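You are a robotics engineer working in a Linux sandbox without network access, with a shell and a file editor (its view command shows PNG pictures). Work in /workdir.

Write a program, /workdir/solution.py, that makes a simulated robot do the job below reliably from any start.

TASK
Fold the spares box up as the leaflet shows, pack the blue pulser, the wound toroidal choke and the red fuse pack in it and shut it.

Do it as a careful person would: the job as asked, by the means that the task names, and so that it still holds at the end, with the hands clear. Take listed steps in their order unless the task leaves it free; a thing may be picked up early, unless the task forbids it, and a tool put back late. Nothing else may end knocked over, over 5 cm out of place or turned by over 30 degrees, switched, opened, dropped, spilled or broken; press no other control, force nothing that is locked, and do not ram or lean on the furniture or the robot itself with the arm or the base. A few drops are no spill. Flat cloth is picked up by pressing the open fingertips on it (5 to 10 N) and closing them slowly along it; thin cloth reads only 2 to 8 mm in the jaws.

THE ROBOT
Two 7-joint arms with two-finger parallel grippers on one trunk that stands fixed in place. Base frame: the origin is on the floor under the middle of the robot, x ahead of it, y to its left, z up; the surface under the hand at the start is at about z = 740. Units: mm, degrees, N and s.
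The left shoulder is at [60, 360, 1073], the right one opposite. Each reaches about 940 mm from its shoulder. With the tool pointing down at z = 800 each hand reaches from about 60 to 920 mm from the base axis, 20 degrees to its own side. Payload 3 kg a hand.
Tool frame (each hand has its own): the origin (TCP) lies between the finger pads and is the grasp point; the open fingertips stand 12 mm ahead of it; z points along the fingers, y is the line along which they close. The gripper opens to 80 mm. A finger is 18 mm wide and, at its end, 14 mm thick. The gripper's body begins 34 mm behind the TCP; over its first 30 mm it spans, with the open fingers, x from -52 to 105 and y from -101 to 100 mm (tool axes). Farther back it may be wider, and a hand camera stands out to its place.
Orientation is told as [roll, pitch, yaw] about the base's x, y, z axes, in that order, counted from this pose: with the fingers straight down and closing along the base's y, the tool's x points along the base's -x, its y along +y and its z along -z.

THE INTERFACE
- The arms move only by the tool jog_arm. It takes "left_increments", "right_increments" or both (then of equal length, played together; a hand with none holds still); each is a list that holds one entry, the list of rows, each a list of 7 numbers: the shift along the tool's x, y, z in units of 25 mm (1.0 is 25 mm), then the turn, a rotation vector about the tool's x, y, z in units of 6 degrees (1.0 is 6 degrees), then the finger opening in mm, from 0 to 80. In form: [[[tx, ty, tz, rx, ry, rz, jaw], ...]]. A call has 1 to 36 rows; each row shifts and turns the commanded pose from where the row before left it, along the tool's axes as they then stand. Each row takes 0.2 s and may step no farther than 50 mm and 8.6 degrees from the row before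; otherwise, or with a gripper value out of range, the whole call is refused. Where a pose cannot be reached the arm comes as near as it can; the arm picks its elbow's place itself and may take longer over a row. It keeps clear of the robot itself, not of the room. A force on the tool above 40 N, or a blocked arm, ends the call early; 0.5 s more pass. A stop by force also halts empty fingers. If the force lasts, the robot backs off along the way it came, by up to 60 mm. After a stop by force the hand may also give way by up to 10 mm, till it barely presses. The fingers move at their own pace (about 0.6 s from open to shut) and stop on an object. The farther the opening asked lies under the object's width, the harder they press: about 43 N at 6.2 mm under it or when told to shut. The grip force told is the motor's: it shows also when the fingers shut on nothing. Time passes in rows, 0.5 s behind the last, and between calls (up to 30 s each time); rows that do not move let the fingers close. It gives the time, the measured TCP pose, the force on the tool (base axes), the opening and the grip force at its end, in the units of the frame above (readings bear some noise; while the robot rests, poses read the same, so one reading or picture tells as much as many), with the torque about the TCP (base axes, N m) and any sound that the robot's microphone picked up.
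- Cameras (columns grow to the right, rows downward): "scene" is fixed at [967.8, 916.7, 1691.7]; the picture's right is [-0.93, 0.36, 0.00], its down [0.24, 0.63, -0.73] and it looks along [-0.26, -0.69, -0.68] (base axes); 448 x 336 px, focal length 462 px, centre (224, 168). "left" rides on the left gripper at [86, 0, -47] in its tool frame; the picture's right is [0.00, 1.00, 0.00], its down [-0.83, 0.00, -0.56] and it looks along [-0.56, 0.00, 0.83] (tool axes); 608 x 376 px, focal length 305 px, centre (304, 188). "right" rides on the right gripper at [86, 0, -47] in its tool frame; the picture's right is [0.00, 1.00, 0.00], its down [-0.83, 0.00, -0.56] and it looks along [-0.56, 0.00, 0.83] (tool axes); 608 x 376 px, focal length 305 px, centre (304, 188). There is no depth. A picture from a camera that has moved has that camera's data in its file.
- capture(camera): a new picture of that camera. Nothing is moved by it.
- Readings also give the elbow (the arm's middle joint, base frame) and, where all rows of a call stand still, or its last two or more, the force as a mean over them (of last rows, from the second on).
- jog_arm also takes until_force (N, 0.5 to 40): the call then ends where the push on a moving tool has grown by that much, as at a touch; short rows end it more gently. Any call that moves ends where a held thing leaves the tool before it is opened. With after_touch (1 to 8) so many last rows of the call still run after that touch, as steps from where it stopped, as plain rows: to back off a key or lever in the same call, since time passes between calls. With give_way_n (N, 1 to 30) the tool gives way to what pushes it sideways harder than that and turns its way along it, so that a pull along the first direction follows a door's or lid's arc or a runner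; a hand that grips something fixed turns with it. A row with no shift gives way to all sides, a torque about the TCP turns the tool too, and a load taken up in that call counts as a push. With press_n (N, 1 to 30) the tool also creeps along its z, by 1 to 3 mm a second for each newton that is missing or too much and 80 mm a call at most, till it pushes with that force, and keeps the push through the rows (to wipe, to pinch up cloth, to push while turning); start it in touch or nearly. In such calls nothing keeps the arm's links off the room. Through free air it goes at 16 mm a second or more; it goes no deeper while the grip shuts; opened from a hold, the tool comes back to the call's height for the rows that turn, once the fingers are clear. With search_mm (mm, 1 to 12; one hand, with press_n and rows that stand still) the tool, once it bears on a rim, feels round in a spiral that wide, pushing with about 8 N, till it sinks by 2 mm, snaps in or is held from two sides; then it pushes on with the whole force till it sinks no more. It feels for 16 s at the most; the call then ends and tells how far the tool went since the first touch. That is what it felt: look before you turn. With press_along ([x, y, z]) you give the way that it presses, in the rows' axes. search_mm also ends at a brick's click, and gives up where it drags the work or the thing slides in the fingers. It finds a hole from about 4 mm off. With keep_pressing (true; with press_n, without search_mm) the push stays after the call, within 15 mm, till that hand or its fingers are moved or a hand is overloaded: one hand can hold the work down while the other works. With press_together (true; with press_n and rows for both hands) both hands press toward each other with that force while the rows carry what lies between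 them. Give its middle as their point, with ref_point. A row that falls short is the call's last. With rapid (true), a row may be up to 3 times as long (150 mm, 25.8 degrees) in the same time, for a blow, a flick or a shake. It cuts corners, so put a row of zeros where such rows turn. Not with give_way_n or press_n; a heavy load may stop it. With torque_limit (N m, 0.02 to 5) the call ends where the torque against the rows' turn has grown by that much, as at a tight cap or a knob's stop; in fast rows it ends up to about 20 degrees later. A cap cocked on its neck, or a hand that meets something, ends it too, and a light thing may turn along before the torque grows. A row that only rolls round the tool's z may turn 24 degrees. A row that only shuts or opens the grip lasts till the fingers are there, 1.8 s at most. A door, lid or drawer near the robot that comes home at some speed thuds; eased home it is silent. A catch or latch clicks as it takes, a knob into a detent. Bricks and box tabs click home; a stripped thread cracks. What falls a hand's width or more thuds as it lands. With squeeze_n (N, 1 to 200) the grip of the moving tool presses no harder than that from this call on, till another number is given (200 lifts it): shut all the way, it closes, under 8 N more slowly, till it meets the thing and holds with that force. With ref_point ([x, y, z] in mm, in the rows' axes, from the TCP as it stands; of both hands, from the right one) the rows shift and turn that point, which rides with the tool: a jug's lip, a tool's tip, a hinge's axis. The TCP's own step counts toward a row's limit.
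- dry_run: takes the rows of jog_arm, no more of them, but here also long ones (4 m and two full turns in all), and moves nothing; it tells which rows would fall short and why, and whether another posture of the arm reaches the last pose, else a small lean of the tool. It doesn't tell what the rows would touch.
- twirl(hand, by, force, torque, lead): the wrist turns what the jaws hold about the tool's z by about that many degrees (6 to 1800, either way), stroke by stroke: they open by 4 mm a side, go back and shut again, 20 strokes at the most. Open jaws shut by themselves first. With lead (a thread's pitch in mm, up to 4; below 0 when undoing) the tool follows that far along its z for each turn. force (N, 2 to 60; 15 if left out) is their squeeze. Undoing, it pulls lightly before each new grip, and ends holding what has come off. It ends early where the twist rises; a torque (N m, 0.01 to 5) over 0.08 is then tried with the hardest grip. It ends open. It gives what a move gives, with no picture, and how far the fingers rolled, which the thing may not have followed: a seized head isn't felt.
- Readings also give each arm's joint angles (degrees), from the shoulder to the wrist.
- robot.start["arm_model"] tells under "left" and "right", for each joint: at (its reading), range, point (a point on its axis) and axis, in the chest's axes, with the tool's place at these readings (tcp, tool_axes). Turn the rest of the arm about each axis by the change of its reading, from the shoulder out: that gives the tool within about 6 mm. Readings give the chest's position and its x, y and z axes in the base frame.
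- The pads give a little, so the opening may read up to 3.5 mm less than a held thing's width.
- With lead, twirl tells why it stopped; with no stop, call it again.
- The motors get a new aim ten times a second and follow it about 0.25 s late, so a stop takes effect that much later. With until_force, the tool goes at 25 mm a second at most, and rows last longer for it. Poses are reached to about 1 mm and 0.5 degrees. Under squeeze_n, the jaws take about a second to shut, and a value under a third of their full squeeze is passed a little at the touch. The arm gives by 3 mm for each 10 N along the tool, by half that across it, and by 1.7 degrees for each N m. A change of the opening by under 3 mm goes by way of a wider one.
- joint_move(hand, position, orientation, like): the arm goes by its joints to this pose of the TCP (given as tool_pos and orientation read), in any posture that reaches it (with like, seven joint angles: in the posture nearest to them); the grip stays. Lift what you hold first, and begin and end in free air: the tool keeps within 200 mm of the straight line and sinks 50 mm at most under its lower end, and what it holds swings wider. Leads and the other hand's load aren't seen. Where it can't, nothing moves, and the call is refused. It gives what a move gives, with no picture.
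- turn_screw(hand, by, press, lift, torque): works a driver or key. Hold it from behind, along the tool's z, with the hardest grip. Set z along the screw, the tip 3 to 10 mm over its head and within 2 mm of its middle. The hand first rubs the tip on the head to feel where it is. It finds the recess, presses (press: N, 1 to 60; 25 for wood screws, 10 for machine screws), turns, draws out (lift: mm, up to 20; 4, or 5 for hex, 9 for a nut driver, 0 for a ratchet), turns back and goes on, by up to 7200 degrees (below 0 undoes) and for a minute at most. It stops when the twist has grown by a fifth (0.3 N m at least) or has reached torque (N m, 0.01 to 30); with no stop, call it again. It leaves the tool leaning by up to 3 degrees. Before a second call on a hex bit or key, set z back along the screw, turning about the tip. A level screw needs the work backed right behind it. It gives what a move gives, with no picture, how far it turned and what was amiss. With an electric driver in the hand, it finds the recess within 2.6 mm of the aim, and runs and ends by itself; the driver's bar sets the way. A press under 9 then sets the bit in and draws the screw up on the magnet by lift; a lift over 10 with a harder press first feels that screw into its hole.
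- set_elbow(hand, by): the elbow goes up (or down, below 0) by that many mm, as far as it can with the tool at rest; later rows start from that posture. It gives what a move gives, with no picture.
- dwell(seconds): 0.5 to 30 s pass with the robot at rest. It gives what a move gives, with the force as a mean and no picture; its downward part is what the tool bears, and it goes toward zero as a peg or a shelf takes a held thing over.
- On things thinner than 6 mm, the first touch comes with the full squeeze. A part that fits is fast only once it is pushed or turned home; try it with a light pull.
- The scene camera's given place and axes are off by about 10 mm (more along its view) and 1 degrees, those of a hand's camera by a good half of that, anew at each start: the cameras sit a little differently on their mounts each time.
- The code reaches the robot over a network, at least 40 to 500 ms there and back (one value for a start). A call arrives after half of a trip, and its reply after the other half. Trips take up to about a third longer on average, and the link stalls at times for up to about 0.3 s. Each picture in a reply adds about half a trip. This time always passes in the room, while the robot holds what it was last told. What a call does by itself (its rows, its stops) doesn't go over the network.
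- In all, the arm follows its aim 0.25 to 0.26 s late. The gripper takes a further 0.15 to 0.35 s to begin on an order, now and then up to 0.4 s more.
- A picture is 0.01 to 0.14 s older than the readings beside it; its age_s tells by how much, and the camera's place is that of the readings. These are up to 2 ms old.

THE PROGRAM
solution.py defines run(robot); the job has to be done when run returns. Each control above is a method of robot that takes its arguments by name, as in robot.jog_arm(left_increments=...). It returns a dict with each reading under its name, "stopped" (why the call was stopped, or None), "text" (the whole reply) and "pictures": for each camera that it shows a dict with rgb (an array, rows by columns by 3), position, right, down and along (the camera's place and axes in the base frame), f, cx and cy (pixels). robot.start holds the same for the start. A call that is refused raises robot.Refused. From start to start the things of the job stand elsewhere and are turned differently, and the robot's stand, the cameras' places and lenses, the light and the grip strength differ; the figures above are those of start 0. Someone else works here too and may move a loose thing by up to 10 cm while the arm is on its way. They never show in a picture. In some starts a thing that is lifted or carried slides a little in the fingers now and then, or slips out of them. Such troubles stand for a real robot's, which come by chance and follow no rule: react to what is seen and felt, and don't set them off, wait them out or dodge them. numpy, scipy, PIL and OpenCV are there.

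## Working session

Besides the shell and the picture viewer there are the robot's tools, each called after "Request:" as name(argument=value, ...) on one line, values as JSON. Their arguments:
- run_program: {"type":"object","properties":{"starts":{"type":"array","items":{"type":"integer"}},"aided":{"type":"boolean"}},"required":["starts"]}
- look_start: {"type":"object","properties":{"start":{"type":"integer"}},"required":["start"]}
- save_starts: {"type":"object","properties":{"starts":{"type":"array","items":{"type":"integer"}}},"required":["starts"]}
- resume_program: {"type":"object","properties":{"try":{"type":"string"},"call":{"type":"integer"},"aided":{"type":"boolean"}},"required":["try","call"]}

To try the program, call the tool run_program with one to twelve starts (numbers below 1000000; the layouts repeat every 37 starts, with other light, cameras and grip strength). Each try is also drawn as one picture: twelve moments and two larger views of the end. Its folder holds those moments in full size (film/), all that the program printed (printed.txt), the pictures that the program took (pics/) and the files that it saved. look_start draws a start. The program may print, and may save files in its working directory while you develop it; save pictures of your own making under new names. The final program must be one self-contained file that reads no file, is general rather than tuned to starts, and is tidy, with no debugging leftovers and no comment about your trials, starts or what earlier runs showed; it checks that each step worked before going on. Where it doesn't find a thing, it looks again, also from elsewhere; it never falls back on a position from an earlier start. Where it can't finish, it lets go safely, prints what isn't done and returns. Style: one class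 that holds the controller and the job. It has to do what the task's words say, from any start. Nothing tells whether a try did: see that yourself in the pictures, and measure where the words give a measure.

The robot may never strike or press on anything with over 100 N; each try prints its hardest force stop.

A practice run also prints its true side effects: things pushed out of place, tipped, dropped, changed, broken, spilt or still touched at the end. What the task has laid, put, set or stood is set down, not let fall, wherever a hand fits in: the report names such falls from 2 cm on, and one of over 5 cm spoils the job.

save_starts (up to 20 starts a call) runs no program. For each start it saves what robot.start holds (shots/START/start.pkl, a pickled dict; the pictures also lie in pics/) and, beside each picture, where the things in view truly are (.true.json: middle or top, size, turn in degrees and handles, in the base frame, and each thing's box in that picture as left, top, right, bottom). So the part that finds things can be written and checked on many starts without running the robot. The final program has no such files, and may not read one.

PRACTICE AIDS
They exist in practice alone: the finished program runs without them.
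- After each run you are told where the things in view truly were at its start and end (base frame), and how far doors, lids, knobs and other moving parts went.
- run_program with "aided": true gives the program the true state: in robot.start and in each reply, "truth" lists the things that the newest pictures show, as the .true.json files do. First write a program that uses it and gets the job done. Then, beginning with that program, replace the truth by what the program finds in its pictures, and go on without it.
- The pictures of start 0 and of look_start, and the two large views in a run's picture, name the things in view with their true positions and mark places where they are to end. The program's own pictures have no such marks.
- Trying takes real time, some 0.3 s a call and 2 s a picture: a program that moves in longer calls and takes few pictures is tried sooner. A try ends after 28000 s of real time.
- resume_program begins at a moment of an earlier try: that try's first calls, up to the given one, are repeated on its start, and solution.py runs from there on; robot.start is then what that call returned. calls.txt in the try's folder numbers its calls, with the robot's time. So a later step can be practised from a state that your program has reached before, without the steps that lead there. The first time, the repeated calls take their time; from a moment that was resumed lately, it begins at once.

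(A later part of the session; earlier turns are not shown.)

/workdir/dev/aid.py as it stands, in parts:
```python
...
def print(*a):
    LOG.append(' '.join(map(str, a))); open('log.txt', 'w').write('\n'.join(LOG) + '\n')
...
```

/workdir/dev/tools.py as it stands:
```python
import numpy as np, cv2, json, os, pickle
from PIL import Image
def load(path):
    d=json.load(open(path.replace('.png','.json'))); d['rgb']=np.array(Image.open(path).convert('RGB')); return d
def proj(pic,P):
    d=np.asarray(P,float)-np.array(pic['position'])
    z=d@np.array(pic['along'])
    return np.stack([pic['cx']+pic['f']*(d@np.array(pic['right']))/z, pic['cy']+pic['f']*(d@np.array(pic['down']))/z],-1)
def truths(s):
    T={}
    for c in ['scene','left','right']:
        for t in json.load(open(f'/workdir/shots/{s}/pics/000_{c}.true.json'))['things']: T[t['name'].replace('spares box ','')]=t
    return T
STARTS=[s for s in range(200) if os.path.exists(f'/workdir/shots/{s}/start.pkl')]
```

```bash
cd /workdir; cat > dev/V <<'E'
#!/usr/bin/env python3
"""V run scale cols names...: sheet of a run's pictures -> pics/a.png"""
import sys,glob
from PIL import Image, ImageDraw
run=sorted(glob.glob('/workdir/runs/'+sys.argv[1]+'*'))[0]; sc=float(sys.argv[2]); cols=int(sys.argv[3]); N=sys.argv[4:]
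w,h=int(608*sc),int(300*sc); W=Image.new('RGB',(w*min(cols,len(N)),h*((len(N)+cols-1)//cols)))
for i,n in enumerate(N):
    f=glob.glob(f'{run}/pics/{int(n):03d}_*.png')[0]; im=Image.open(f).convert('RGB')
    if 'scene' not in f: im=im.crop((0,0,608,300))
    im=im.resize((int(im.width*h/im.height),h),Image.LANCZOS); ImageDraw.Draw(im).text((3,3),n,fill=(255,0,255)); W.paste(im,(w*(i%cols),h*(i//cols)))
W.save('/workdir/pics/a.png')
E
chmod +x dev/V; dev/V 116_start303 1 2 156 157 215 216 225 226; cat dev/vis.py | head -50
```

```text
"""Offline vision bench."""
import sys,glob,time; sys.path.insert(0,'/workdir/dev')
from tools import *
exec(''.join(open(f).read() for f in sorted(glob.glob('/workdir/src/[a-d]_*.py'))))
np.set_printoptions(precision=1,suppress=True,linewidth=200)
SHORT = {'floor':'_','left side': 'LS', 'right side': 'RS', 'left front ear': 'LF', 'right front ear': 'RF', 'left back ear': 'LB', 'right back ear': 'RB', 'front wall': 'FW', 'wall top': 'WT', 'inner wall': 'IW', 'back wall': 'BW', 'lid': 'LID', 'left wing': 'LW', 'right wing': 'RW', 'flap': 'FL'}
def moments(run):
    """[(record, {camera: picture})] for each group of captures."""
    d=glob.glob(f'/workdir/runs/{run}')[0]; R=[pickle.loads(r) for r in pickle.load(open(d+'/records.pkl','rb'))]
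    fs=sorted(glob.glob(d+'/pics/*.png')); st={f.split('_')[-1][:-4]:load(f) for f in fs if '/000_' in f}; fs=[f for f in fs if '/000_' not in f]
    G=[]; last=-9
    for (n,c),f in zip(R[-1]['pics'],fs):
        if n!=last+1: G.append([n,{}])
        G[-1][0]=n; G[-1][1][c]=load(f); last=n
    return [(R[0],st)]+[(next(r for r in R if r['n']>=n),p) for n,p in G]
def blank(n=0):
    class Rb: start=pickle.load(open(f'/workdir/shots/{n}/start.pkl','rb'))
    return BoxPacker(Rb)
def set_true(s,r):
    b=r['T']['spares box']; s.origin=vec(*b['centre'][:2],740); s.yaw=b['yaw']; s.mirror=r['state']['mirror']; s.angle=dict.fromkeys(PANELS,0.); s.angle.update(r['true'])
def draw(s,v,extra=()):
    im=v['rgb'].copy(); F=s.panel_frames(s.angle); eye=s.camera(v)[0]
    P=np.concatenate([along_outline(o,3)[0] for o in s.outlines(s.angle).values()]); P=P[s.cast(F,eye,P-eye)[0]>.99]
    for o in extra: P=np.r_[P,along_outline(o,4)[0]]
    for x,y in s.project(v,P).round().astype(int):
        if 0<=x<im.shape[1] and 0<=y<im.shape[0]: im[y,x]=(0,255,0)
    return im
def sheet(ims,cols=3,sc=1):
    W=np.zeros((376*((len(ims)+cols-1)//cols),608*cols,3),'u1')
    for i,m in enumerate(ims): W[376*(i//cols):376*(i//cols)+m.shape[0],608*(i%cols):608*(i%cols)+m.shape[1]]=m
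    Image.fromarray(cv2.resize(W,None,fx=sc,fy=sc,interpolation=cv2.INTER_AREA)).save('/workdir/pics/a.png')
```

View /workdir/pics/a.png

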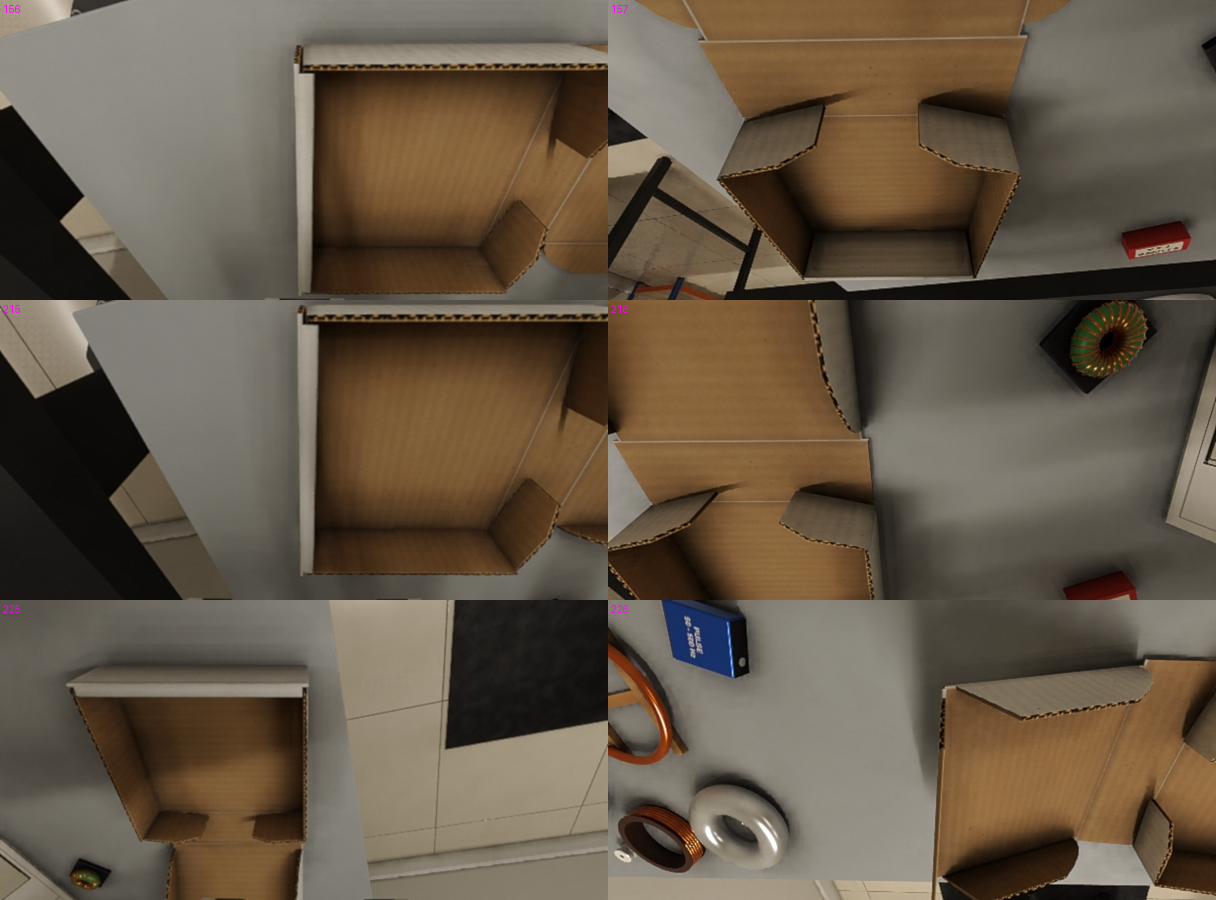

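```bash
cd /workdir; cat > /tmp/ears.py <<'E'
import glob,pickle,re,sys
for f in sorted(sum((glob.glob(f'runs/{a}*/log.txt') for a in sys.argv[1:]),[])):
    st={};o=[];last=None;seen=set()
    for l in open(f):
        if not l.startswith('#'): continue
        fn=l.split()[1]
        if fn in('curl_front','roll_front','raise_lid','shut_lid') and fn not in seen or (fn=='fit' and last=='roll_front'):
            seen.add(fn); o.append(f"{fn[:3]} {st.get('LB')},{st.get('RB')}"+(f" BW{st.get('BW')} LID{st.get('LID',0)}" if fn=='shut_lid' else ''))
        if fn in('roll_front','fit'): last=fn
        st.update(re.findall(r' ([A-Z]+)=(-?\d+)',l))
    print(f[5:-8].replace('_start',' '),int(f.split('start')[1].split('/')[0])%37,'|',' '.join(o))
E
python3 /tmp/ears.py 109 115; dev/mk 's.run()' Logged
```

```text
109 185 0 | cur 85,86 rol 83,84 fit 85,86 rai 85,86 shu 85,86 BW28 LID0
109 186 1 | cur 85,86 rol 82,83 fit 84,87 rai 84,87 shu 84,86 BW30 LID0
109 188 3 | cur 86,85 rol 83,79 fit 86,83 rai 86,83 shu 86,85 BW22 LID5
109 189 4 | cur 84,86 rol 81,81 fit 80,83 rai 80,83 shu 84,86 BW25 LID4
109 194 9 | cur 85,84 rol 85,82 fit 85,84 rai 85,84
109 202 17 | cur 84,85 rol 84,85 fit 84,85 rai 84,85 shu 84,85 BW28 LID0
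109 203 18 | cur 86,86 rol 84,83 fit 85,85 rai 85,85 shu 85,86 BW27 LID0
109 204 19 | cur 85,85 rol 81,83 fit 84,85 rai 84,85 shu 84,85 BW28 LID0
109 205 20 | cur 86,84 rol 80,79 fit 84,82 rai 84,82 shu 86,84 BW17 LID10
109 206 21 | cur 86,86 rol 83,83 fit 86,86 rai 86,86 shu 86,86 BW29 LID1
109 210 25 | cur 86,85 rol 83,82 fit 86,85 fit 87,85 rai 87,85 shu 87,85 BW27 LID0
109 212 27 | cur 84,84 rol 84,84 fit 84,84 fit 84,84 fit 83,84 rai 83,84 shu 83,85 BW27 LID1
115 231 9 | cur 85,85 rol 83,82 fit 83,84 rai 83,84 shu 85,85 BW24 LID0
115 262 3 | cur 86,85 rol 82,81 fit 84,82 rai 84,82 shu 86,85 BW29 LID0
115 265 6 | cur 85,86 rol 83,84 fit 84,84 rai 84,84 shu 84,86 BW29 LID0
115 267 8 | cur 86,85 rol 83,81 fit 84,82 rai 84,82 shu 84,85 BW29 LID0
115 274 15 | cur 86,85 rol 81,80 fit 85,84 rai 85,84 shu 85,85 BW28 LID0
115 276 17 | cur 85,85 rol 83,81 fit 84,82 rai 84,82 shu 84,85 BW28 LID0
115 278 19 | cur 84,85 rol 81,82 fit 80,81 rai 80,81 shu 84,83 BW23 LID5
115 279 20 | cur 85,83 rol 82,79 fit 83,80 rai 83,80 shu 85,84 BW27 LID3
115 284 25 | cur 85,87 rol 85,87 fit 84,88 rai 84,88 shu 84,87 BW30 LID0
115 286 27 | cur 85,87 rol 85,87 fit 85,85 rai 85,85 shu 85,87 BW28 LID0
115 294 35 | cur 85,86 rol 85,88 fit 85,86 rai 85,86 shu 85,86 BW28 LID0
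115 295 36 | cur 85,86 rol 82,82 fit 84,86 rai 84,86 shu 84,86 BW29 LID0
```

Request:
run_program(starts=[303,306,340,297], aided=true)

```text
start 303: the program ran to its end; ended at 643 s after 314 calls; force stops 0; side effects: none; picture: runs/117_start303/film.png
truly, at the start (base frame, mm): spares box middle [473.0, 16.0, 741.0], turned -102.0 degrees; blue pulser middle [887.0, -150.0, 750.0], turned 63.0 degrees; spares box inside top [475.0, 16.0, 743.0], turned -102.0 degrees; wound toroidal choke middle [600.0, -210.0, 750.0], turned -51.0 degrees; red fuse pack middle [378.0, -232.0, 750.0], turned 106.0 degrees; spares box left back ear middle [595.0, 99.0, 741.0], turned to 0.0 degrees (shut 90.0, open 0.0); leaflet middle [669.0, -363.0, 873.0], turned -178.0 degrees; spares box left lid wing middle [692.0, 68.0, 741.0], turned to 0.0 degrees (shut 90.0, open 0.0); spares box left side middle [494.0, 119.0, 741.0], turned to 0.0 degrees (shut 90.0, open 0.0); spares box back wall middle [574.0, -5.0, 741.0], turned to -0.0 degrees (shut 90.0, open 0.0); spares box right side middle [452.0, -88.0, 741.0], turned to 0.0 degrees (shut 90.0, open 0.0); spares box lid middle [670.0, -25.0, 741.0], turned to 0.0 degrees (shut 90.0, open 0.0); spares box right back ear middle [552.0, -108.0, 741.0], turned to 0.0 degrees (shut 90.0, open 0.0); spares box right front ear middle [349.0, -66.0, 741.0], turned to -0.0 degrees (shut 90.0, open 0.0); spares box left front ear middle [391.0, 140.0, 741.0], turned to -0.0 degrees (shut 90.0, open 0.0); spares box lid flap middle [762.0, -43.0, 741.0], turned to 0.0 degrees (shut 90.0, open 0.0)
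truly, at the end (base frame, mm): spares box wall top middle [384.0, 40.0, 790.0], turned to 82.6 degrees (shut 90.0, open 0.0); spares box lid middle [463.0, 20.0, 787.0], turned to 92.6 degrees (shut 90.0, open 0.0); spares box inner wall middle [388.0, 39.0, 767.0], turned to 96.5 degrees (shut 90.0, open 0.0); spares box lid flap middle [392.0, 38.0, 766.0], turned to 87.4 degrees (shut 90.0, open 0.0); spares box front wall middle [381.0, 41.0, 766.0], turned to 89.4 degrees (shut 90.0, open 0.0); spares box left lid wing middle [479.0, 93.0, 769.0], turned to 98.4 degrees (shut 90.0, open 0.0); spares box back wall middle [535.0, 2.0, 766.0], turned to 89.0 degrees (shut 90.0, open 0.0); spares box left side middle [478.0, 101.0, 766.0], turned to 89.4 degrees (shut 90.0, open 0.0); spares box right lid wing middle [443.0, -51.0, 769.0], turned to 98.6 degrees (shut 90.0, open 0.0); spares box right side middle [438.0, -58.0, 766.0], turned to 89.4 degrees (shut 90.0, open 0.0); leaflet middle [669.0, -363.0, 873.0], turned -178.0 degrees
truly, parts that move: spares box left back ear turns from 90 (shut) to 0 (open) degrees: 0 at the start, -57.2 to 89.5 on the way, 89.5 at the end; spares box left lid wing turns from 90 (shut) to 0 (open) degrees: 0 at the start, 0 to 171.9 on the way, 98.4 at the end; spares box left side turns from 90 (shut) to 0 (open) degrees: 0 at the start, 0 to 154.5 on the way, 89.4 at the end; spares box back wall turns from 90 (shut) to 0 (open) degrees: -0 at the start, -0.9 to 90.5 on the way, 89 at the end; spares box right side turns from 90 (shut) to 0 (open) degrees: 0 at the start, 0 to 151.2 on the way, 89.4 at the end; spares box lid turns from 90 (shut) to 0 (open) degrees: 0 at the start, -0.3 to 92.6 on the way, 92.6 at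 the end; spares box right back ear turns from 90 (shut) to 0 (open) degrees: 0 at the start, -45.5 to 90.2 on the way, 89.5 at the end; spares box right front ear turns from 90 (shut) to 0 (open) degrees: -0 at the start, -45.5 to 93.4 on the way, 89.6 at the end

start 306: the program ran to its end; ended at 648 s after 323 calls; force stops 0; side effects: none; picture: runs/117_start306/film.png
truly, at the start (base frame, mm): spares box middle [465.0, 26.0, 741.0], turned -86.0 degrees; blue pulser middle [803.0, -145.0, 750.0], turned -136.0 degrees; spares box inside top [467.0, 26.0, 743.0], turned -86.0 degrees; wound toroidal choke middle [828.0, -264.0, 750.0], turned 25.0 degrees; red fuse pack middle [582.0, -162.0, 750.0], turned 170.0 degrees; leaflet middle [517.0, -382.0, 873.0], turned 180.0 degrees; spares box left side middle [459.0, 131.0, 741.0], turned to 0.0 degrees (shut 90.0, open 0.0); spares box back wall middle [569.0, 32.0, 741.0], turned to -0.0 degrees (shut 90.0, open 0.0); spares box left back ear middle [561.0, 138.0, 741.0], turned to 0.0 degrees (shut 90.0, open 0.0); spares box front wall middle [362.0, 19.0, 741.0], turned to -0.0 degrees (shut 90.0, open 0.0); spares box left front ear middle [354.0, 124.0, 741.0], turned to -0.0 degrees (shut 90.0, open 0.0); spares box wall top middle [335.0, 17.0, 741.0], turned to -0.0 degrees (shut 90.0, open 0.0); spares box right side middle [472.0, -80.0, 741.0], turned to 0.0 degrees (shut 90.0, open 0.0); spares box right back ear middle [575.0, -73.0, 741.0], turned to 0.0 degrees (shut 90.0, open 0.0); spares box inner wall middle [308.0, 16.0, 741.0], turned to 0.0 degrees (shut 90.0, open 0.0); spares box lid middle [666.0, 39.0, 741.0], turned to 0.0 degrees (shut 90.0, open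 0.0)
truly, at the end (base frame, mm): spares box wall top middle [319.0, 10.0, 790.0], turned to 84.2 degrees (shut 90.0, open 0.0); spares box lid middle [402.0, 18.0, 789.0], turned to 93.2 degrees (shut 90.0, open 0.0); spares box lid flap middle [327.0, 11.0, 768.0], turned to 86.5 degrees (shut 90.0, open 0.0); spares box inner wall middle [323.0, 11.0, 767.0], turned to 94.9 degrees (shut 90.0, open 0.0); spares box front wall middle [316.0, 10.0, 766.0], turned to 89.4 degrees (shut 90.0, open 0.0); spares box back wall middle [474.0, 25.0, 766.0], turned to 87.5 degrees (shut 90.0, open 0.0); spares box right lid wing middle [406.0, -56.0, 770.0], turned to 98.4 degrees (shut 90.0, open 0.0); spares box right side middle [402.0, -64.0, 766.0], turned to 89.9 degrees (shut 90.0, open 0.0); spares box left lid wing middle [392.0, 92.0, 770.0], turned to 98.2 degrees (shut 90.0, open 0.0); spares box left side middle [387.0, 99.0, 766.0], turned to 89.3 degrees (shut 90.0, open 0.0); leaflet middle [517.0, -382.0, 873.0], turned 180.0 degrees; small toroid middle [922.0, 45.0, 757.0], turned 180.0 degrees
truly, parts that move: spares box left side turns from 90 (shut) to 0 (open) degrees: 0 at the start, 0 to 153.2 on the way, 89.3 at the end; spares box back wall turns from 90 (shut) to 0 (open) degrees: -0 at the start, -0.3 to 90.5 on the way, 87.5 at the end; spares box left back ear turns from 90 (shut) to 0 (open) degrees: 0 at the start, -52.8 to 92.5 on the way, 89.5 at the end; spares box front wall turns from 90 (shut) to 0 (open) degrees: -0 at the start, -0.2 to 90.6 on the way, 89.4 at the end; spares box left front ear turns from 90 (shut) to 0 (open) degrees: -0 at the start, -52.8 to 90.2 on the way, 89.8 at the end; spares box wall top turns from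 90 (shut) to 0 (open) degrees: -0 at the start, -0 to 88.3 on the way, 84.2 at the end; spares box right side turns from 90 (shut) to 0 (open) degrees: 0 at the start, 0 to 155.8 on the way, 89.9 at the end; spares box right back ear turns from 90 (shut) to 0 (open) degrees: 0 at the start, -61.8 to 93.8 on the way, 89.4 at the end

start 340: the program ran to its end; ended at 738 s after 353 calls; force stops 1, the hardest at 40 N; side effects: none; picture: runs/117_start340/film.png
truly, at the start (base frame, mm): spares box middle [473.0, 16.0, 741.0], turned -102.0 degrees; blue pulser middle [887.0, -150.0, 750.0], turned 63.0 degrees; spares box inside top [475.0, 16.0, 743.0], turned -102.0 degrees; wound toroidal choke middle [600.0, -210.0, 750.0], turned -51.0 degrees; red fuse pack middle [378.0, -232.0, 750.0], turned 106.0 degrees; spares box left back ear middle [595.0, 99.0, 741.0], turned to 0.0 degrees (shut 90.0, open 0.0); spares box left lid wing middle [692.0, 68.0, 741.0], turned to 0.0 degrees (shut 90.0, open 0.0); spares box left side middle [494.0, 119.0, 741.0], turned to 0.0 degrees (shut 90.0, open 0.0); leaflet middle [669.0, -363.0, 873.0], turned -178.0 degrees; spares box back wall middle [574.0, -5.0, 741.0], turned to -0.0 degrees (shut 90.0, open 0.0); spares box lid middle [670.0, -25.0, 741.0], turned to 0.0 degrees (shut 90.0, open 0.0); spares box lid flap middle [762.0, -43.0, 741.0], turned to 0.0 degrees (shut 90.0, open 0.0); spares box left front ear middle [391.0, 140.0, 741.0], turned to -0.0 degrees (shut 90.0, open 0.0); spares box right back ear middle [552.0, -108.0, 741.0], turned to 0.0 degrees (shut 90.0, open 0.0); spares box right lid wing middle [654.0, -119.0, 741.0], turned to 0.0 degrees (shut 90.0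, open 0.0); spares box right side middle [452.0, -88.0, 741.0], turned to 0.0 degrees (shut 90.0, open 0.0)
truly, at the end (base frame, mm): spares box wall top middle [384.0, 48.0, 790.0], turned to 83.6 degrees (shut 90.0, open 0.0); spares box lid middle [464.0, 27.0, 789.0], turned to 93.2 degrees (shut 90.0, open 0.0); spares box lid flap middle [392.0, 46.0, 768.0], turned to 86.5 degrees (shut 90.0, open 0.0); spares box inner wall middle [388.0, 47.0, 767.0], turned to 95.5 degrees (shut 90.0, open 0.0); spares box front wall middle [381.0, 49.0, 766.0], turned to 89.4 degrees (shut 90.0, open 0.0); spares box back wall middle [535.0, 9.0, 766.0], turned to 87.4 degrees (shut 90.0, open 0.0); spares box left lid wing middle [480.0, 100.0, 770.0], turned to 98.6 degrees (shut 90.0, open 0.0); spares box left side middle [478.0, 108.0, 766.0], turned to 90.0 degrees (shut 90.0, open 0.0); spares box right lid wing middle [443.0, -44.0, 770.0], turned to 99.2 degrees (shut 90.0, open 0.0); spares box right side middle [437.0, -50.0, 766.0], turned to 89.4 degrees (shut 90.0, open 0.0); leaflet middle [669.0, -363.0, 873.0], turned -178.0 degrees
truly, parts that move: spares box left back ear turns from 90 (shut) to 0 (open) degrees: 0 at the start, -57.4 to 93.6 on the way, 89.4 at the end; spares box left lid wing turns from 90 (shut) to 0 (open) degrees: 0 at the start, 0 to 172 on the way, 98.6 at the end; spares box left side turns from 90 (shut) to 0 (open) degrees: 0 at the start, 0 to 154.5 on the way, 90 at the end; spares box back wall turns from 90 (shut) to 0 (open) degrees: -0 at the start, -0.9 to 90.5 on the way, 87.4 at the end; spares box lid turns from 90 (shut) to 0 (open) degrees: 0 at the start, -0.4 to 93.2 on the way, 93.2 at the end; spares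 box lid flap turns from 90 (shut) to 0 (open) degrees: 0 at the start, 0 to 117 on the way, 86.5 at the end; spares box left front ear turns from 90 (shut) to 0 (open) degrees: -0 at the start, -57.4 to 90.4 on the way, 89.6 at the end; spares box right back ear turns from 90 (shut) to 0 (open) degrees: 0 at the start, -54.1 to 93.7 on the way, 89.4 at the end

start 297: the program ran to its end; ended at 670 s after 281 calls; force stops 0; side effects: none; picture: runs/117_start297/film.png
truly, at the start (base frame, mm): spares box middle [553.0, 31.0, 741.0], turned -91.0 degrees; blue pulser middle [772.0, -183.0, 750.0], turned 91.0 degrees; spares box inside top [555.0, 31.0, 743.0], turned -91.0 degrees; wound toroidal choke middle [447.0, -240.0, 750.0], turned -167.0 degrees; red fuse pack middle [642.0, -201.0, 750.0], turned 151.0 degrees; leaflet middle [588.0, -381.0, 873.0], turned 179.0 degrees; spares box left side middle [555.0, 136.0, 741.0], turned to -0.0 degrees (shut 90.0, open 0.0); spares box left back ear middle [658.0, 134.0, 741.0], turned to 0.0 degrees (shut 90.0, open 0.0); spares box back wall middle [656.0, 28.0, 741.0], turned to -0.0 degrees (shut 90.0, open 0.0); spares box left front ear middle [450.0, 138.0, 741.0], turned to -0.0 degrees (shut 90.0, open 0.0); spares box left lid wing middle [759.0, 122.0, 741.0], turned to 0.0 degrees (shut 90.0, open 0.0); spares box front wall middle [450.0, 33.0, 741.0], turned to -0.0 degrees (shut 90.0, open 0.0); spares box wall top middle [422.0, 33.0, 741.0], turned to -0.0 degrees (shut 90.0, open 0.0); spares box lid middle [754.0, 26.0, 741.0], turned to 0.0 degrees (shut 90.0, open 0.0); spares box inner wall middle [395.0, 34.0, 741.0], turned to 0.0 degrees (shut 90.0,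 open 0.0); spares box right side middle [551.0, -75.0, 741.0], turned to 0.0 degrees (shut 90.0, open 0.0)
truly, at the end (base frame, mm): spares box wall top middle [359.0, 27.0, 790.0], turned to 82.8 degrees (shut 90.0, open 0.0); spares box lid middle [441.0, 31.0, 788.0], turned to 92.1 degrees (shut 90.0, open 0.0); spares box lid flap middle [367.0, 27.0, 767.0], turned to 87.9 degrees (shut 90.0, open 0.0); spares box inner wall middle [363.0, 27.0, 767.0], turned to 96.2 degrees (shut 90.0, open 0.0); spares box front wall middle [356.0, 26.0, 766.0], turned to 89.4 degrees (shut 90.0, open 0.0); spares box back wall middle [514.0, 36.0, 766.0], turned to 89.1 degrees (shut 90.0, open 0.0); spares box right lid wing middle [443.0, -43.0, 770.0], turned to 98.9 degrees (shut 90.0, open 0.0); spares box right side middle [440.0, -50.0, 766.0], turned to 89.7 degrees (shut 90.0, open 0.0); spares box left lid wing middle [434.0, 105.0, 770.0], turned to 98.9 degrees (shut 90.0, open 0.0); spares box left side middle [430.0, 113.0, 766.0], turned to 89.3 degrees (shut 90.0, open 0.0); small toroid middle [940.0, 48.0, 757.0], turned 177.0 degrees; leaflet middle [588.0, -381.0, 873.0], turned 179.0 degrees
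truly, parts that move: spares box left side turns from 90 (shut) to 0 (open) degrees: -0 at the start, -0 to 153.1 on the way, 89.3 at the end; spares box left back ear turns from 90 (shut) to 0 (open) degrees: 0 at the start, -52.2 to 96.4 on the way, 89.5 at the end; spares box back wall turns from 90 (shut) to 0 (open) degrees: -0 at the start, -1.2 to 90.5 on the way, 89.1 at the end; spares box left front ear turns from 90 (shut) to 0 (open) degrees: -0 at the start, -52.3 to 90.3 on the way, 89.6 at the end; spares box left lid wing turns from 90 (shut) to 0 (open) degrees: 0 at the start, 0 to 172 on the way, 98.9 at the end; spares box front wall turns from 90 (shut) to 0 (open) degrees: -0 at the start, -0.1 to 90.7 on the way, 89.4 at the end; spares box wall top turns from 90 (shut) to 0 (open) degrees: -0 at the start, -0 to 89.1 on the way, 82.8 at the end; spares box lid turns from 90 (shut) to 0 (open) degrees: 0 at the start, -0.5 to 92.1 on the way, 92.1 at the end
```

```bash
cd /workdir; dev/final; dev/S 117; python3 /tmp/ears.py 117
```

```text
== 117_start297
  #112 roll_front t293 B[20.6 -68.1 5.1] F[0 1 4] w9 | box=[-2 7]-0t0 // stopped in row 1 (right hand): the held thing left the tool
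  end LS89 RS90 RF90 RB90 LF90 LB90 WT83 IW96 FW90 FL88 LW99 RW99 LID92 BW90
== 117_start303
  #118 roll_front t281 B[22.5 -68.6 7. ] F[1 -2 4] w9 | box=[0 7]0t0 IW=111 // stopped in row 3 (left hand): the held thing left the tool
  #229 part // pulser True [2.2 11.3 -1. ] least0.6
  #247 fit // q0.79 err[1.6 0. 0.1] LID17/8
  #257 pick t559 A[-200.1 176.5 1.9] F[0 0 1] w62 | // stopped in row 4 (right hand): the force on the tool changed by as much as was asked
  #271 fit // q0.83 err[1.5 0.1 0.1] FL81/66
  #294 part // choke True [0.7 2.4 -40. ] least0.86
  end LS89 RS89 RF90 RB90 LF90 LB90 WT83 IW96 FW89 FL87 LW99 RW99 LID93 BW90
== 117_start306
  #131 fit // q0.73 err[-0.5 0.4 -0.5] LS70/89
  #228 travel t505 B[300.7 378.6 83.4] F[1 -1 -2] w0 | // stopped in row 3 (right hand): the held thing left the tool
  packing the wound toroidal choke: a hand was stopped
  packing the wound toroidal choke: the grasp missed
  #255 fit // q0.78 err[-1.2 -3. 0.3]
  #323 fit // q0.76 err[-1.4 1.6 -0.2] FL64/86
  end LS88 RS91 RF90 RB89 LF90 LB90 WT84 IW95 FW90 FL86 LW98 RW99 LID93 BW88
== 117_start340
  #240 part // pulser True [2.4 12.8 -0.5] least0.6
  #319 pick t679 A[-274.4 -28.9 2. ] F[0 1 0] w71 | // stopped in row 4 (right hand): t
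  #333 part // choke True [0.1 1.9 -26. ] least0.86
  #353 fit // q0.76 err[-0.1 0.1 -0.7] FL69/86
  end LS89 RS90 RF90 RB89 LF90 LB90 WT84 IW96 FW90 FL87 LW99 RW99 LID93 BW88
117 297 1 | cur 86,86 rol 81,83 fit 84,86 rai 84,86 shu 86,86 BW26 LID0
117 303 7 | cur 85,83 rol 82,79 fit 85,82 rai 85,82 shu 85,83 BW23 LID9
117 306 10 | cur 84,86 rol 81,82 fit 81,84 rai 81,82 shu 84,86 BW21 LID8
117 340 7 | cur 86,86 rol 84,83 fit 85,84 rai 85,84 shu 85,86 BW30 LID0
```

```bash
cd /workdir; dev/V 116_start303 .9 2 94 107 120 129; sed -n '72,127p' runs/116_start303/calls.txt | awk '{printf "%s:%s%s ", $1,$2,substr($4,1,3)=="jog"?"":substr($4,1,3)}'; echo; dev/G 117_start303 62 128 | cut -c1-170
```

```text
72:175.2cap 73:179.8joi 74:181.8 75:182.6joi 76:183.7 77:185.4joi 78:187.8 79:196.2 80:197.2 81:198.8 82:198.9cap 83:199.0cap 84:203.4joi 85:206.2 86:207.4 87:209.8 88:211.6 89:214.6 90:216.5 91:223.1 92:225.3 93:225.4cap 94:225.5cap 95:233.6 96:234.6 97:236.4joi 98:238.8 99:246.2 100:247.6 101:247.7cap 102:247.9cap 103:252.6 104:253.8joi 105:254.8 106:257.4joi 107:259.8 108:261.8 109:267.7 110:269.3 111:271.2 112:273.1 113:274.5 114:275.7 115:279.0 116:280.6 117:281.8 118:284.9 119:285.9 120:288.3 121:290.9 122:294.7 123:296.5 124:298.3 125:299.5 126:299.6cap 127:299.7cap 
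#62 joint_move left [58. 3. -22. 154. -40. 10. 64.]
#63 hold_and_reach t157 A[-84.5 108.4 68.8] F[0 0 0] w67 B[36.1 -112.9 71.2] F[1 1 0] w70 | 
#64 joint_move left [78. 17. -36. 154. -12. -4. 44.]
#65 hold_and_reach t162 A[-83.8 108.9 11.3] F[1 0 1] w67 B[36.6 -112.6 5.6] F[3 -3 17] w70 | box=[0 0]-0t0
#66 fold_ear t170 A[-17. 85.7 24.8] F[1 0 0] w32 | LB=90
#67 fold_ear t171 A[-37.8 113.2 25.9] F[0 0 0] w32 | LB=85
#68 rise t172 B[35.6 -113.1 132.2] F[-1 1 0] w70 A[-37.5 112.5 129.6] F[0 0 -1] w32 |
#70 fit q0.83 err[0.9 0.5 0.3] 
#71 joint_move left [67. 2. -30. 154. -39. 10. 62.]
#72 station t178 B[35.5 -113.7 132.5] F[-1 -1 -1] w70 A[88.6 105.5 128.2] F[1 0 -1] w64 | box=[-1 -1]-0t0
#73 joint_move left [67. 2. -30. 154. -38. 10. 62.]
#74 hold_and_reach t180 A[86.3 104.9 69.4] F[0 -1 0] w64 B[35.1 -114. 73.4] F[-1 0 0] w70 | 
#75 joint_move left [79. 17. -36. 155. -10. -3. 43.]
#76 hold_and_reach t184 A[86.2 106.8 11.8] F[0 0 0] w64 B[34.6 -113.5 5.6] F[4 -3 11] w70 |
#77 bear_on t186 B[34.6 -113.5 5.4] F[5 -4 19] w70 | 
#78 fold_ear t194 A[16.2 86. 25.6] F[0 -1 -1] w32 | RB=89
#79 fold_ear t195 A[38.4 113.6 27.1] F[0 0 0] w32 | RB=83
#80 rise t197 B[36.4 -112.5 135.8] F[1 0 0] w70 A[35. 114.9 129.7] F[0 1 0] w32 |
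#82 fit q0.84 err[0.8 -0. 0.3] 
#83 joint_move left [68. 2. -31. 154. -39. 10. 62.]
#84 station t204 B[0.7 -190.2 136.5] F[0 0 -1] w11 A[-46.2 115.4 130.1] F[0 0 0] w50 | box=[0 -1]-0t0
#85 hold_and_reach t205 B[2.9 -190.7 71.6] F[0 -1 0] w11 A[-46.1 113.7 70.7] F[-1 -1 0] w50 | 
#86 hold_and_reach t207 B[1.5 -194. 4.] F[0 0 0] w11 A[-45.7 115.1 5.8] F[-7 -6 22] w50 | box=[1 -1]-0t0
#87 skim_table t209 B[2. -194.1 1.4] F[1 0 0] w11 | 
#88 skim_table t210 B[2. -193.5 0.5] F[0 0 0] w11 | 
#89 bear_on t212 B[2.6 -185.9 0.3] F[2 -11 3] w12 | box=[2 3]-0t0
#90 lift_edge t215 B[1.7 -154.2 38.6] F[0 -3 3] w12 | box=[1 7]-0t0 WT=12 IW=56
#91 lift_edge t217 B[1.5 -195.4 1.3] F[0 1 1] w12 | box=[1 2]-0t0 WT=1 IW=25
#92 curl_front t223 B[0.9 -161.4 54.] F[0 0 0] w12 | IW=71
#93 rise t225 B[0.7 -160.7 126.8] F[0 1 -1] w12 A[-44.5 112.3 129.3] F[0 0 -1] w50 | box=[1 0]-0t0
#95 fit q0.84 err[1.7 0.4 -0.1] 
#95 part pack True [4.3 1.2 2.2] least0.86
#96 station t233 B[21.9 -134.9 130.1] F[0 0 0] w60 A[-44.4 114.4 131.8] F[0 0 0] w50 | box=[-1 -2]0t0
#97 hold_and_reach t234 B[19.7 -134.6 72.4] F[1 -1 -1] w60 A[-44.2 114.2 69.7] F[-1 0 1] w50 | 
#98 joint_move left [25. 13. 17. 149. 20. 15. -80.]
#99 hold_and_reach t238 B[19.6 -134.7 24.1] F[1 0 0] w60 A[-44.5 115.1 5.9] F[-1 -3 16] w50 | box=[-1 -1]0t0
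#100 bear_on t240 A[-44.5 115.1 5.7] F[-6 -8 25] w50 | 
#101 raise_front t248 B[19.5 -115.1 110.7] F[1 0 -1] w70 | box=[1 4]0t0 FW=42 IW=48
#102 rise t249 B[19. -115.4 132.2] F[0 0 0] w70 A[-48. 114.3 130.3] F[1 0 0] w50 | box=[0 3]0t0
#104 fit q0.84 err[0.8 -1. -0.1] 
#104 part pack True [5.3 1.1 3.2] least0.86
#105 station t254 B[22.3 -163.5 133.9] F[1 1 0] w20 A[-0.7 80.6 131.2] F[-1 0 0] w80 | box=[1 -1]0t0
#106 joint_move left [24. -2. 17. 158. -35. 12. -27.]
#107 hold_and_reach t256 B[23.8 -164.6 74.] F[0 0 2] w20 A[1.3 77.6 70.8] F[0 0 0] w80 |
#108 joint_move left [85. 14. -43. 157. -34. -1. -25.]
#109 hold_and_reach t261 B[23.4 -164.6 57.9] F[0 0 0] w20 A[1. 79.5 52.1] F[-1 0 13] w78 | box=[1 -2]0t0 LS=80 LB=82 RB=79
#110 roll_front t263 A[0.4 77.2 46.5] F[-2 2 10] w60 | LS=89 RS=89 LB=85 RB=82
#111 roll_front t268 B[24. -67. 20.6] F[0 0 2] w30 | box=[1 -1]0t0 LF=90 RF=90 LB=87 RB=84 FW=89 WT=9 IW=134
#112 roll_front t270 B[24.5 -73.4 17.7] F[-2 0 0] w19 | box=[1 -3]0t0 LB=85 RB=82 WT=25
#113 roll_front t272 B[24.4 -76.5 16.5] F[-1 2 3] w13 | FW=91 WT=46 IW=126
#114 roll_front t274 B[23.8 -78.5 15.5] F[1 -5 4] w9 | box=[0 -3]0t0 WT=57 IW=122
#115 roll_front t276 A[-19.1 113.9 79.3] F[1 -1 0] w61 | box=[0 -1]0t0
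#116 roll_front t277 B[23.3 -75.6 15.4] F[0 -7 20] w9 | box=[0 0]0t0 WT=59 IW=120
#117 roll_front t280 B[22.5 -68.5 6.7] F[3 -8 21] w13 | box=[-1 5]-1t0 WT=69 IW=107
#118 roll_front t281 B[22.5 -68.6 7.] F[1 -2 4] w9 | box=[0 7]0t0 IW=111 // stopped in row 3 (left hand): the held thing left the tool; the commanded pose is now the meas
#119 roll_front t283 B[23.1 -72.5 6.9] F[-1 4 10] w9 A[-19.8 115.2 80.2] F[0 1 0] w61 | box=[0 3]0t1
#120 roll_front t285 B[22.9 -73.6 6.9] F[0 3 7] w9 | box=[-1 2]0t0
#121 roll_front t288 B[22.4 -69.2 4.9] F[4 -12 36] w13 | box=[-2 5]-1t0 WT=88 IW=93 // heard: click, click
#122 roll_front t289 B[22.4 -73.6 4.6] F[-1 2 5] w9 | box=[-1 2]0t1
#123 roll_front t292 B[23.1 -74.6 8.3] F[0 0 0] w70 | box=[0 0]0t0 FW=89
#124 roll_front t296 B[24.3 -73.8 54.5] F[0 1 1] w0 | 
#125 bear_on t298 B[24. -72.7 51.1] F[7 -3 26] w0 | FW=91
#126 bear_on t299 B[23.9 -72.5 51.] F[5 -5 30] w0 | 
#127 rise t301 B[24.3 -75.7 128.8] F[0 0 -1] w0 A[-19.7 116.4 130.5] F[-1 0 0] w61 | FW=89
```

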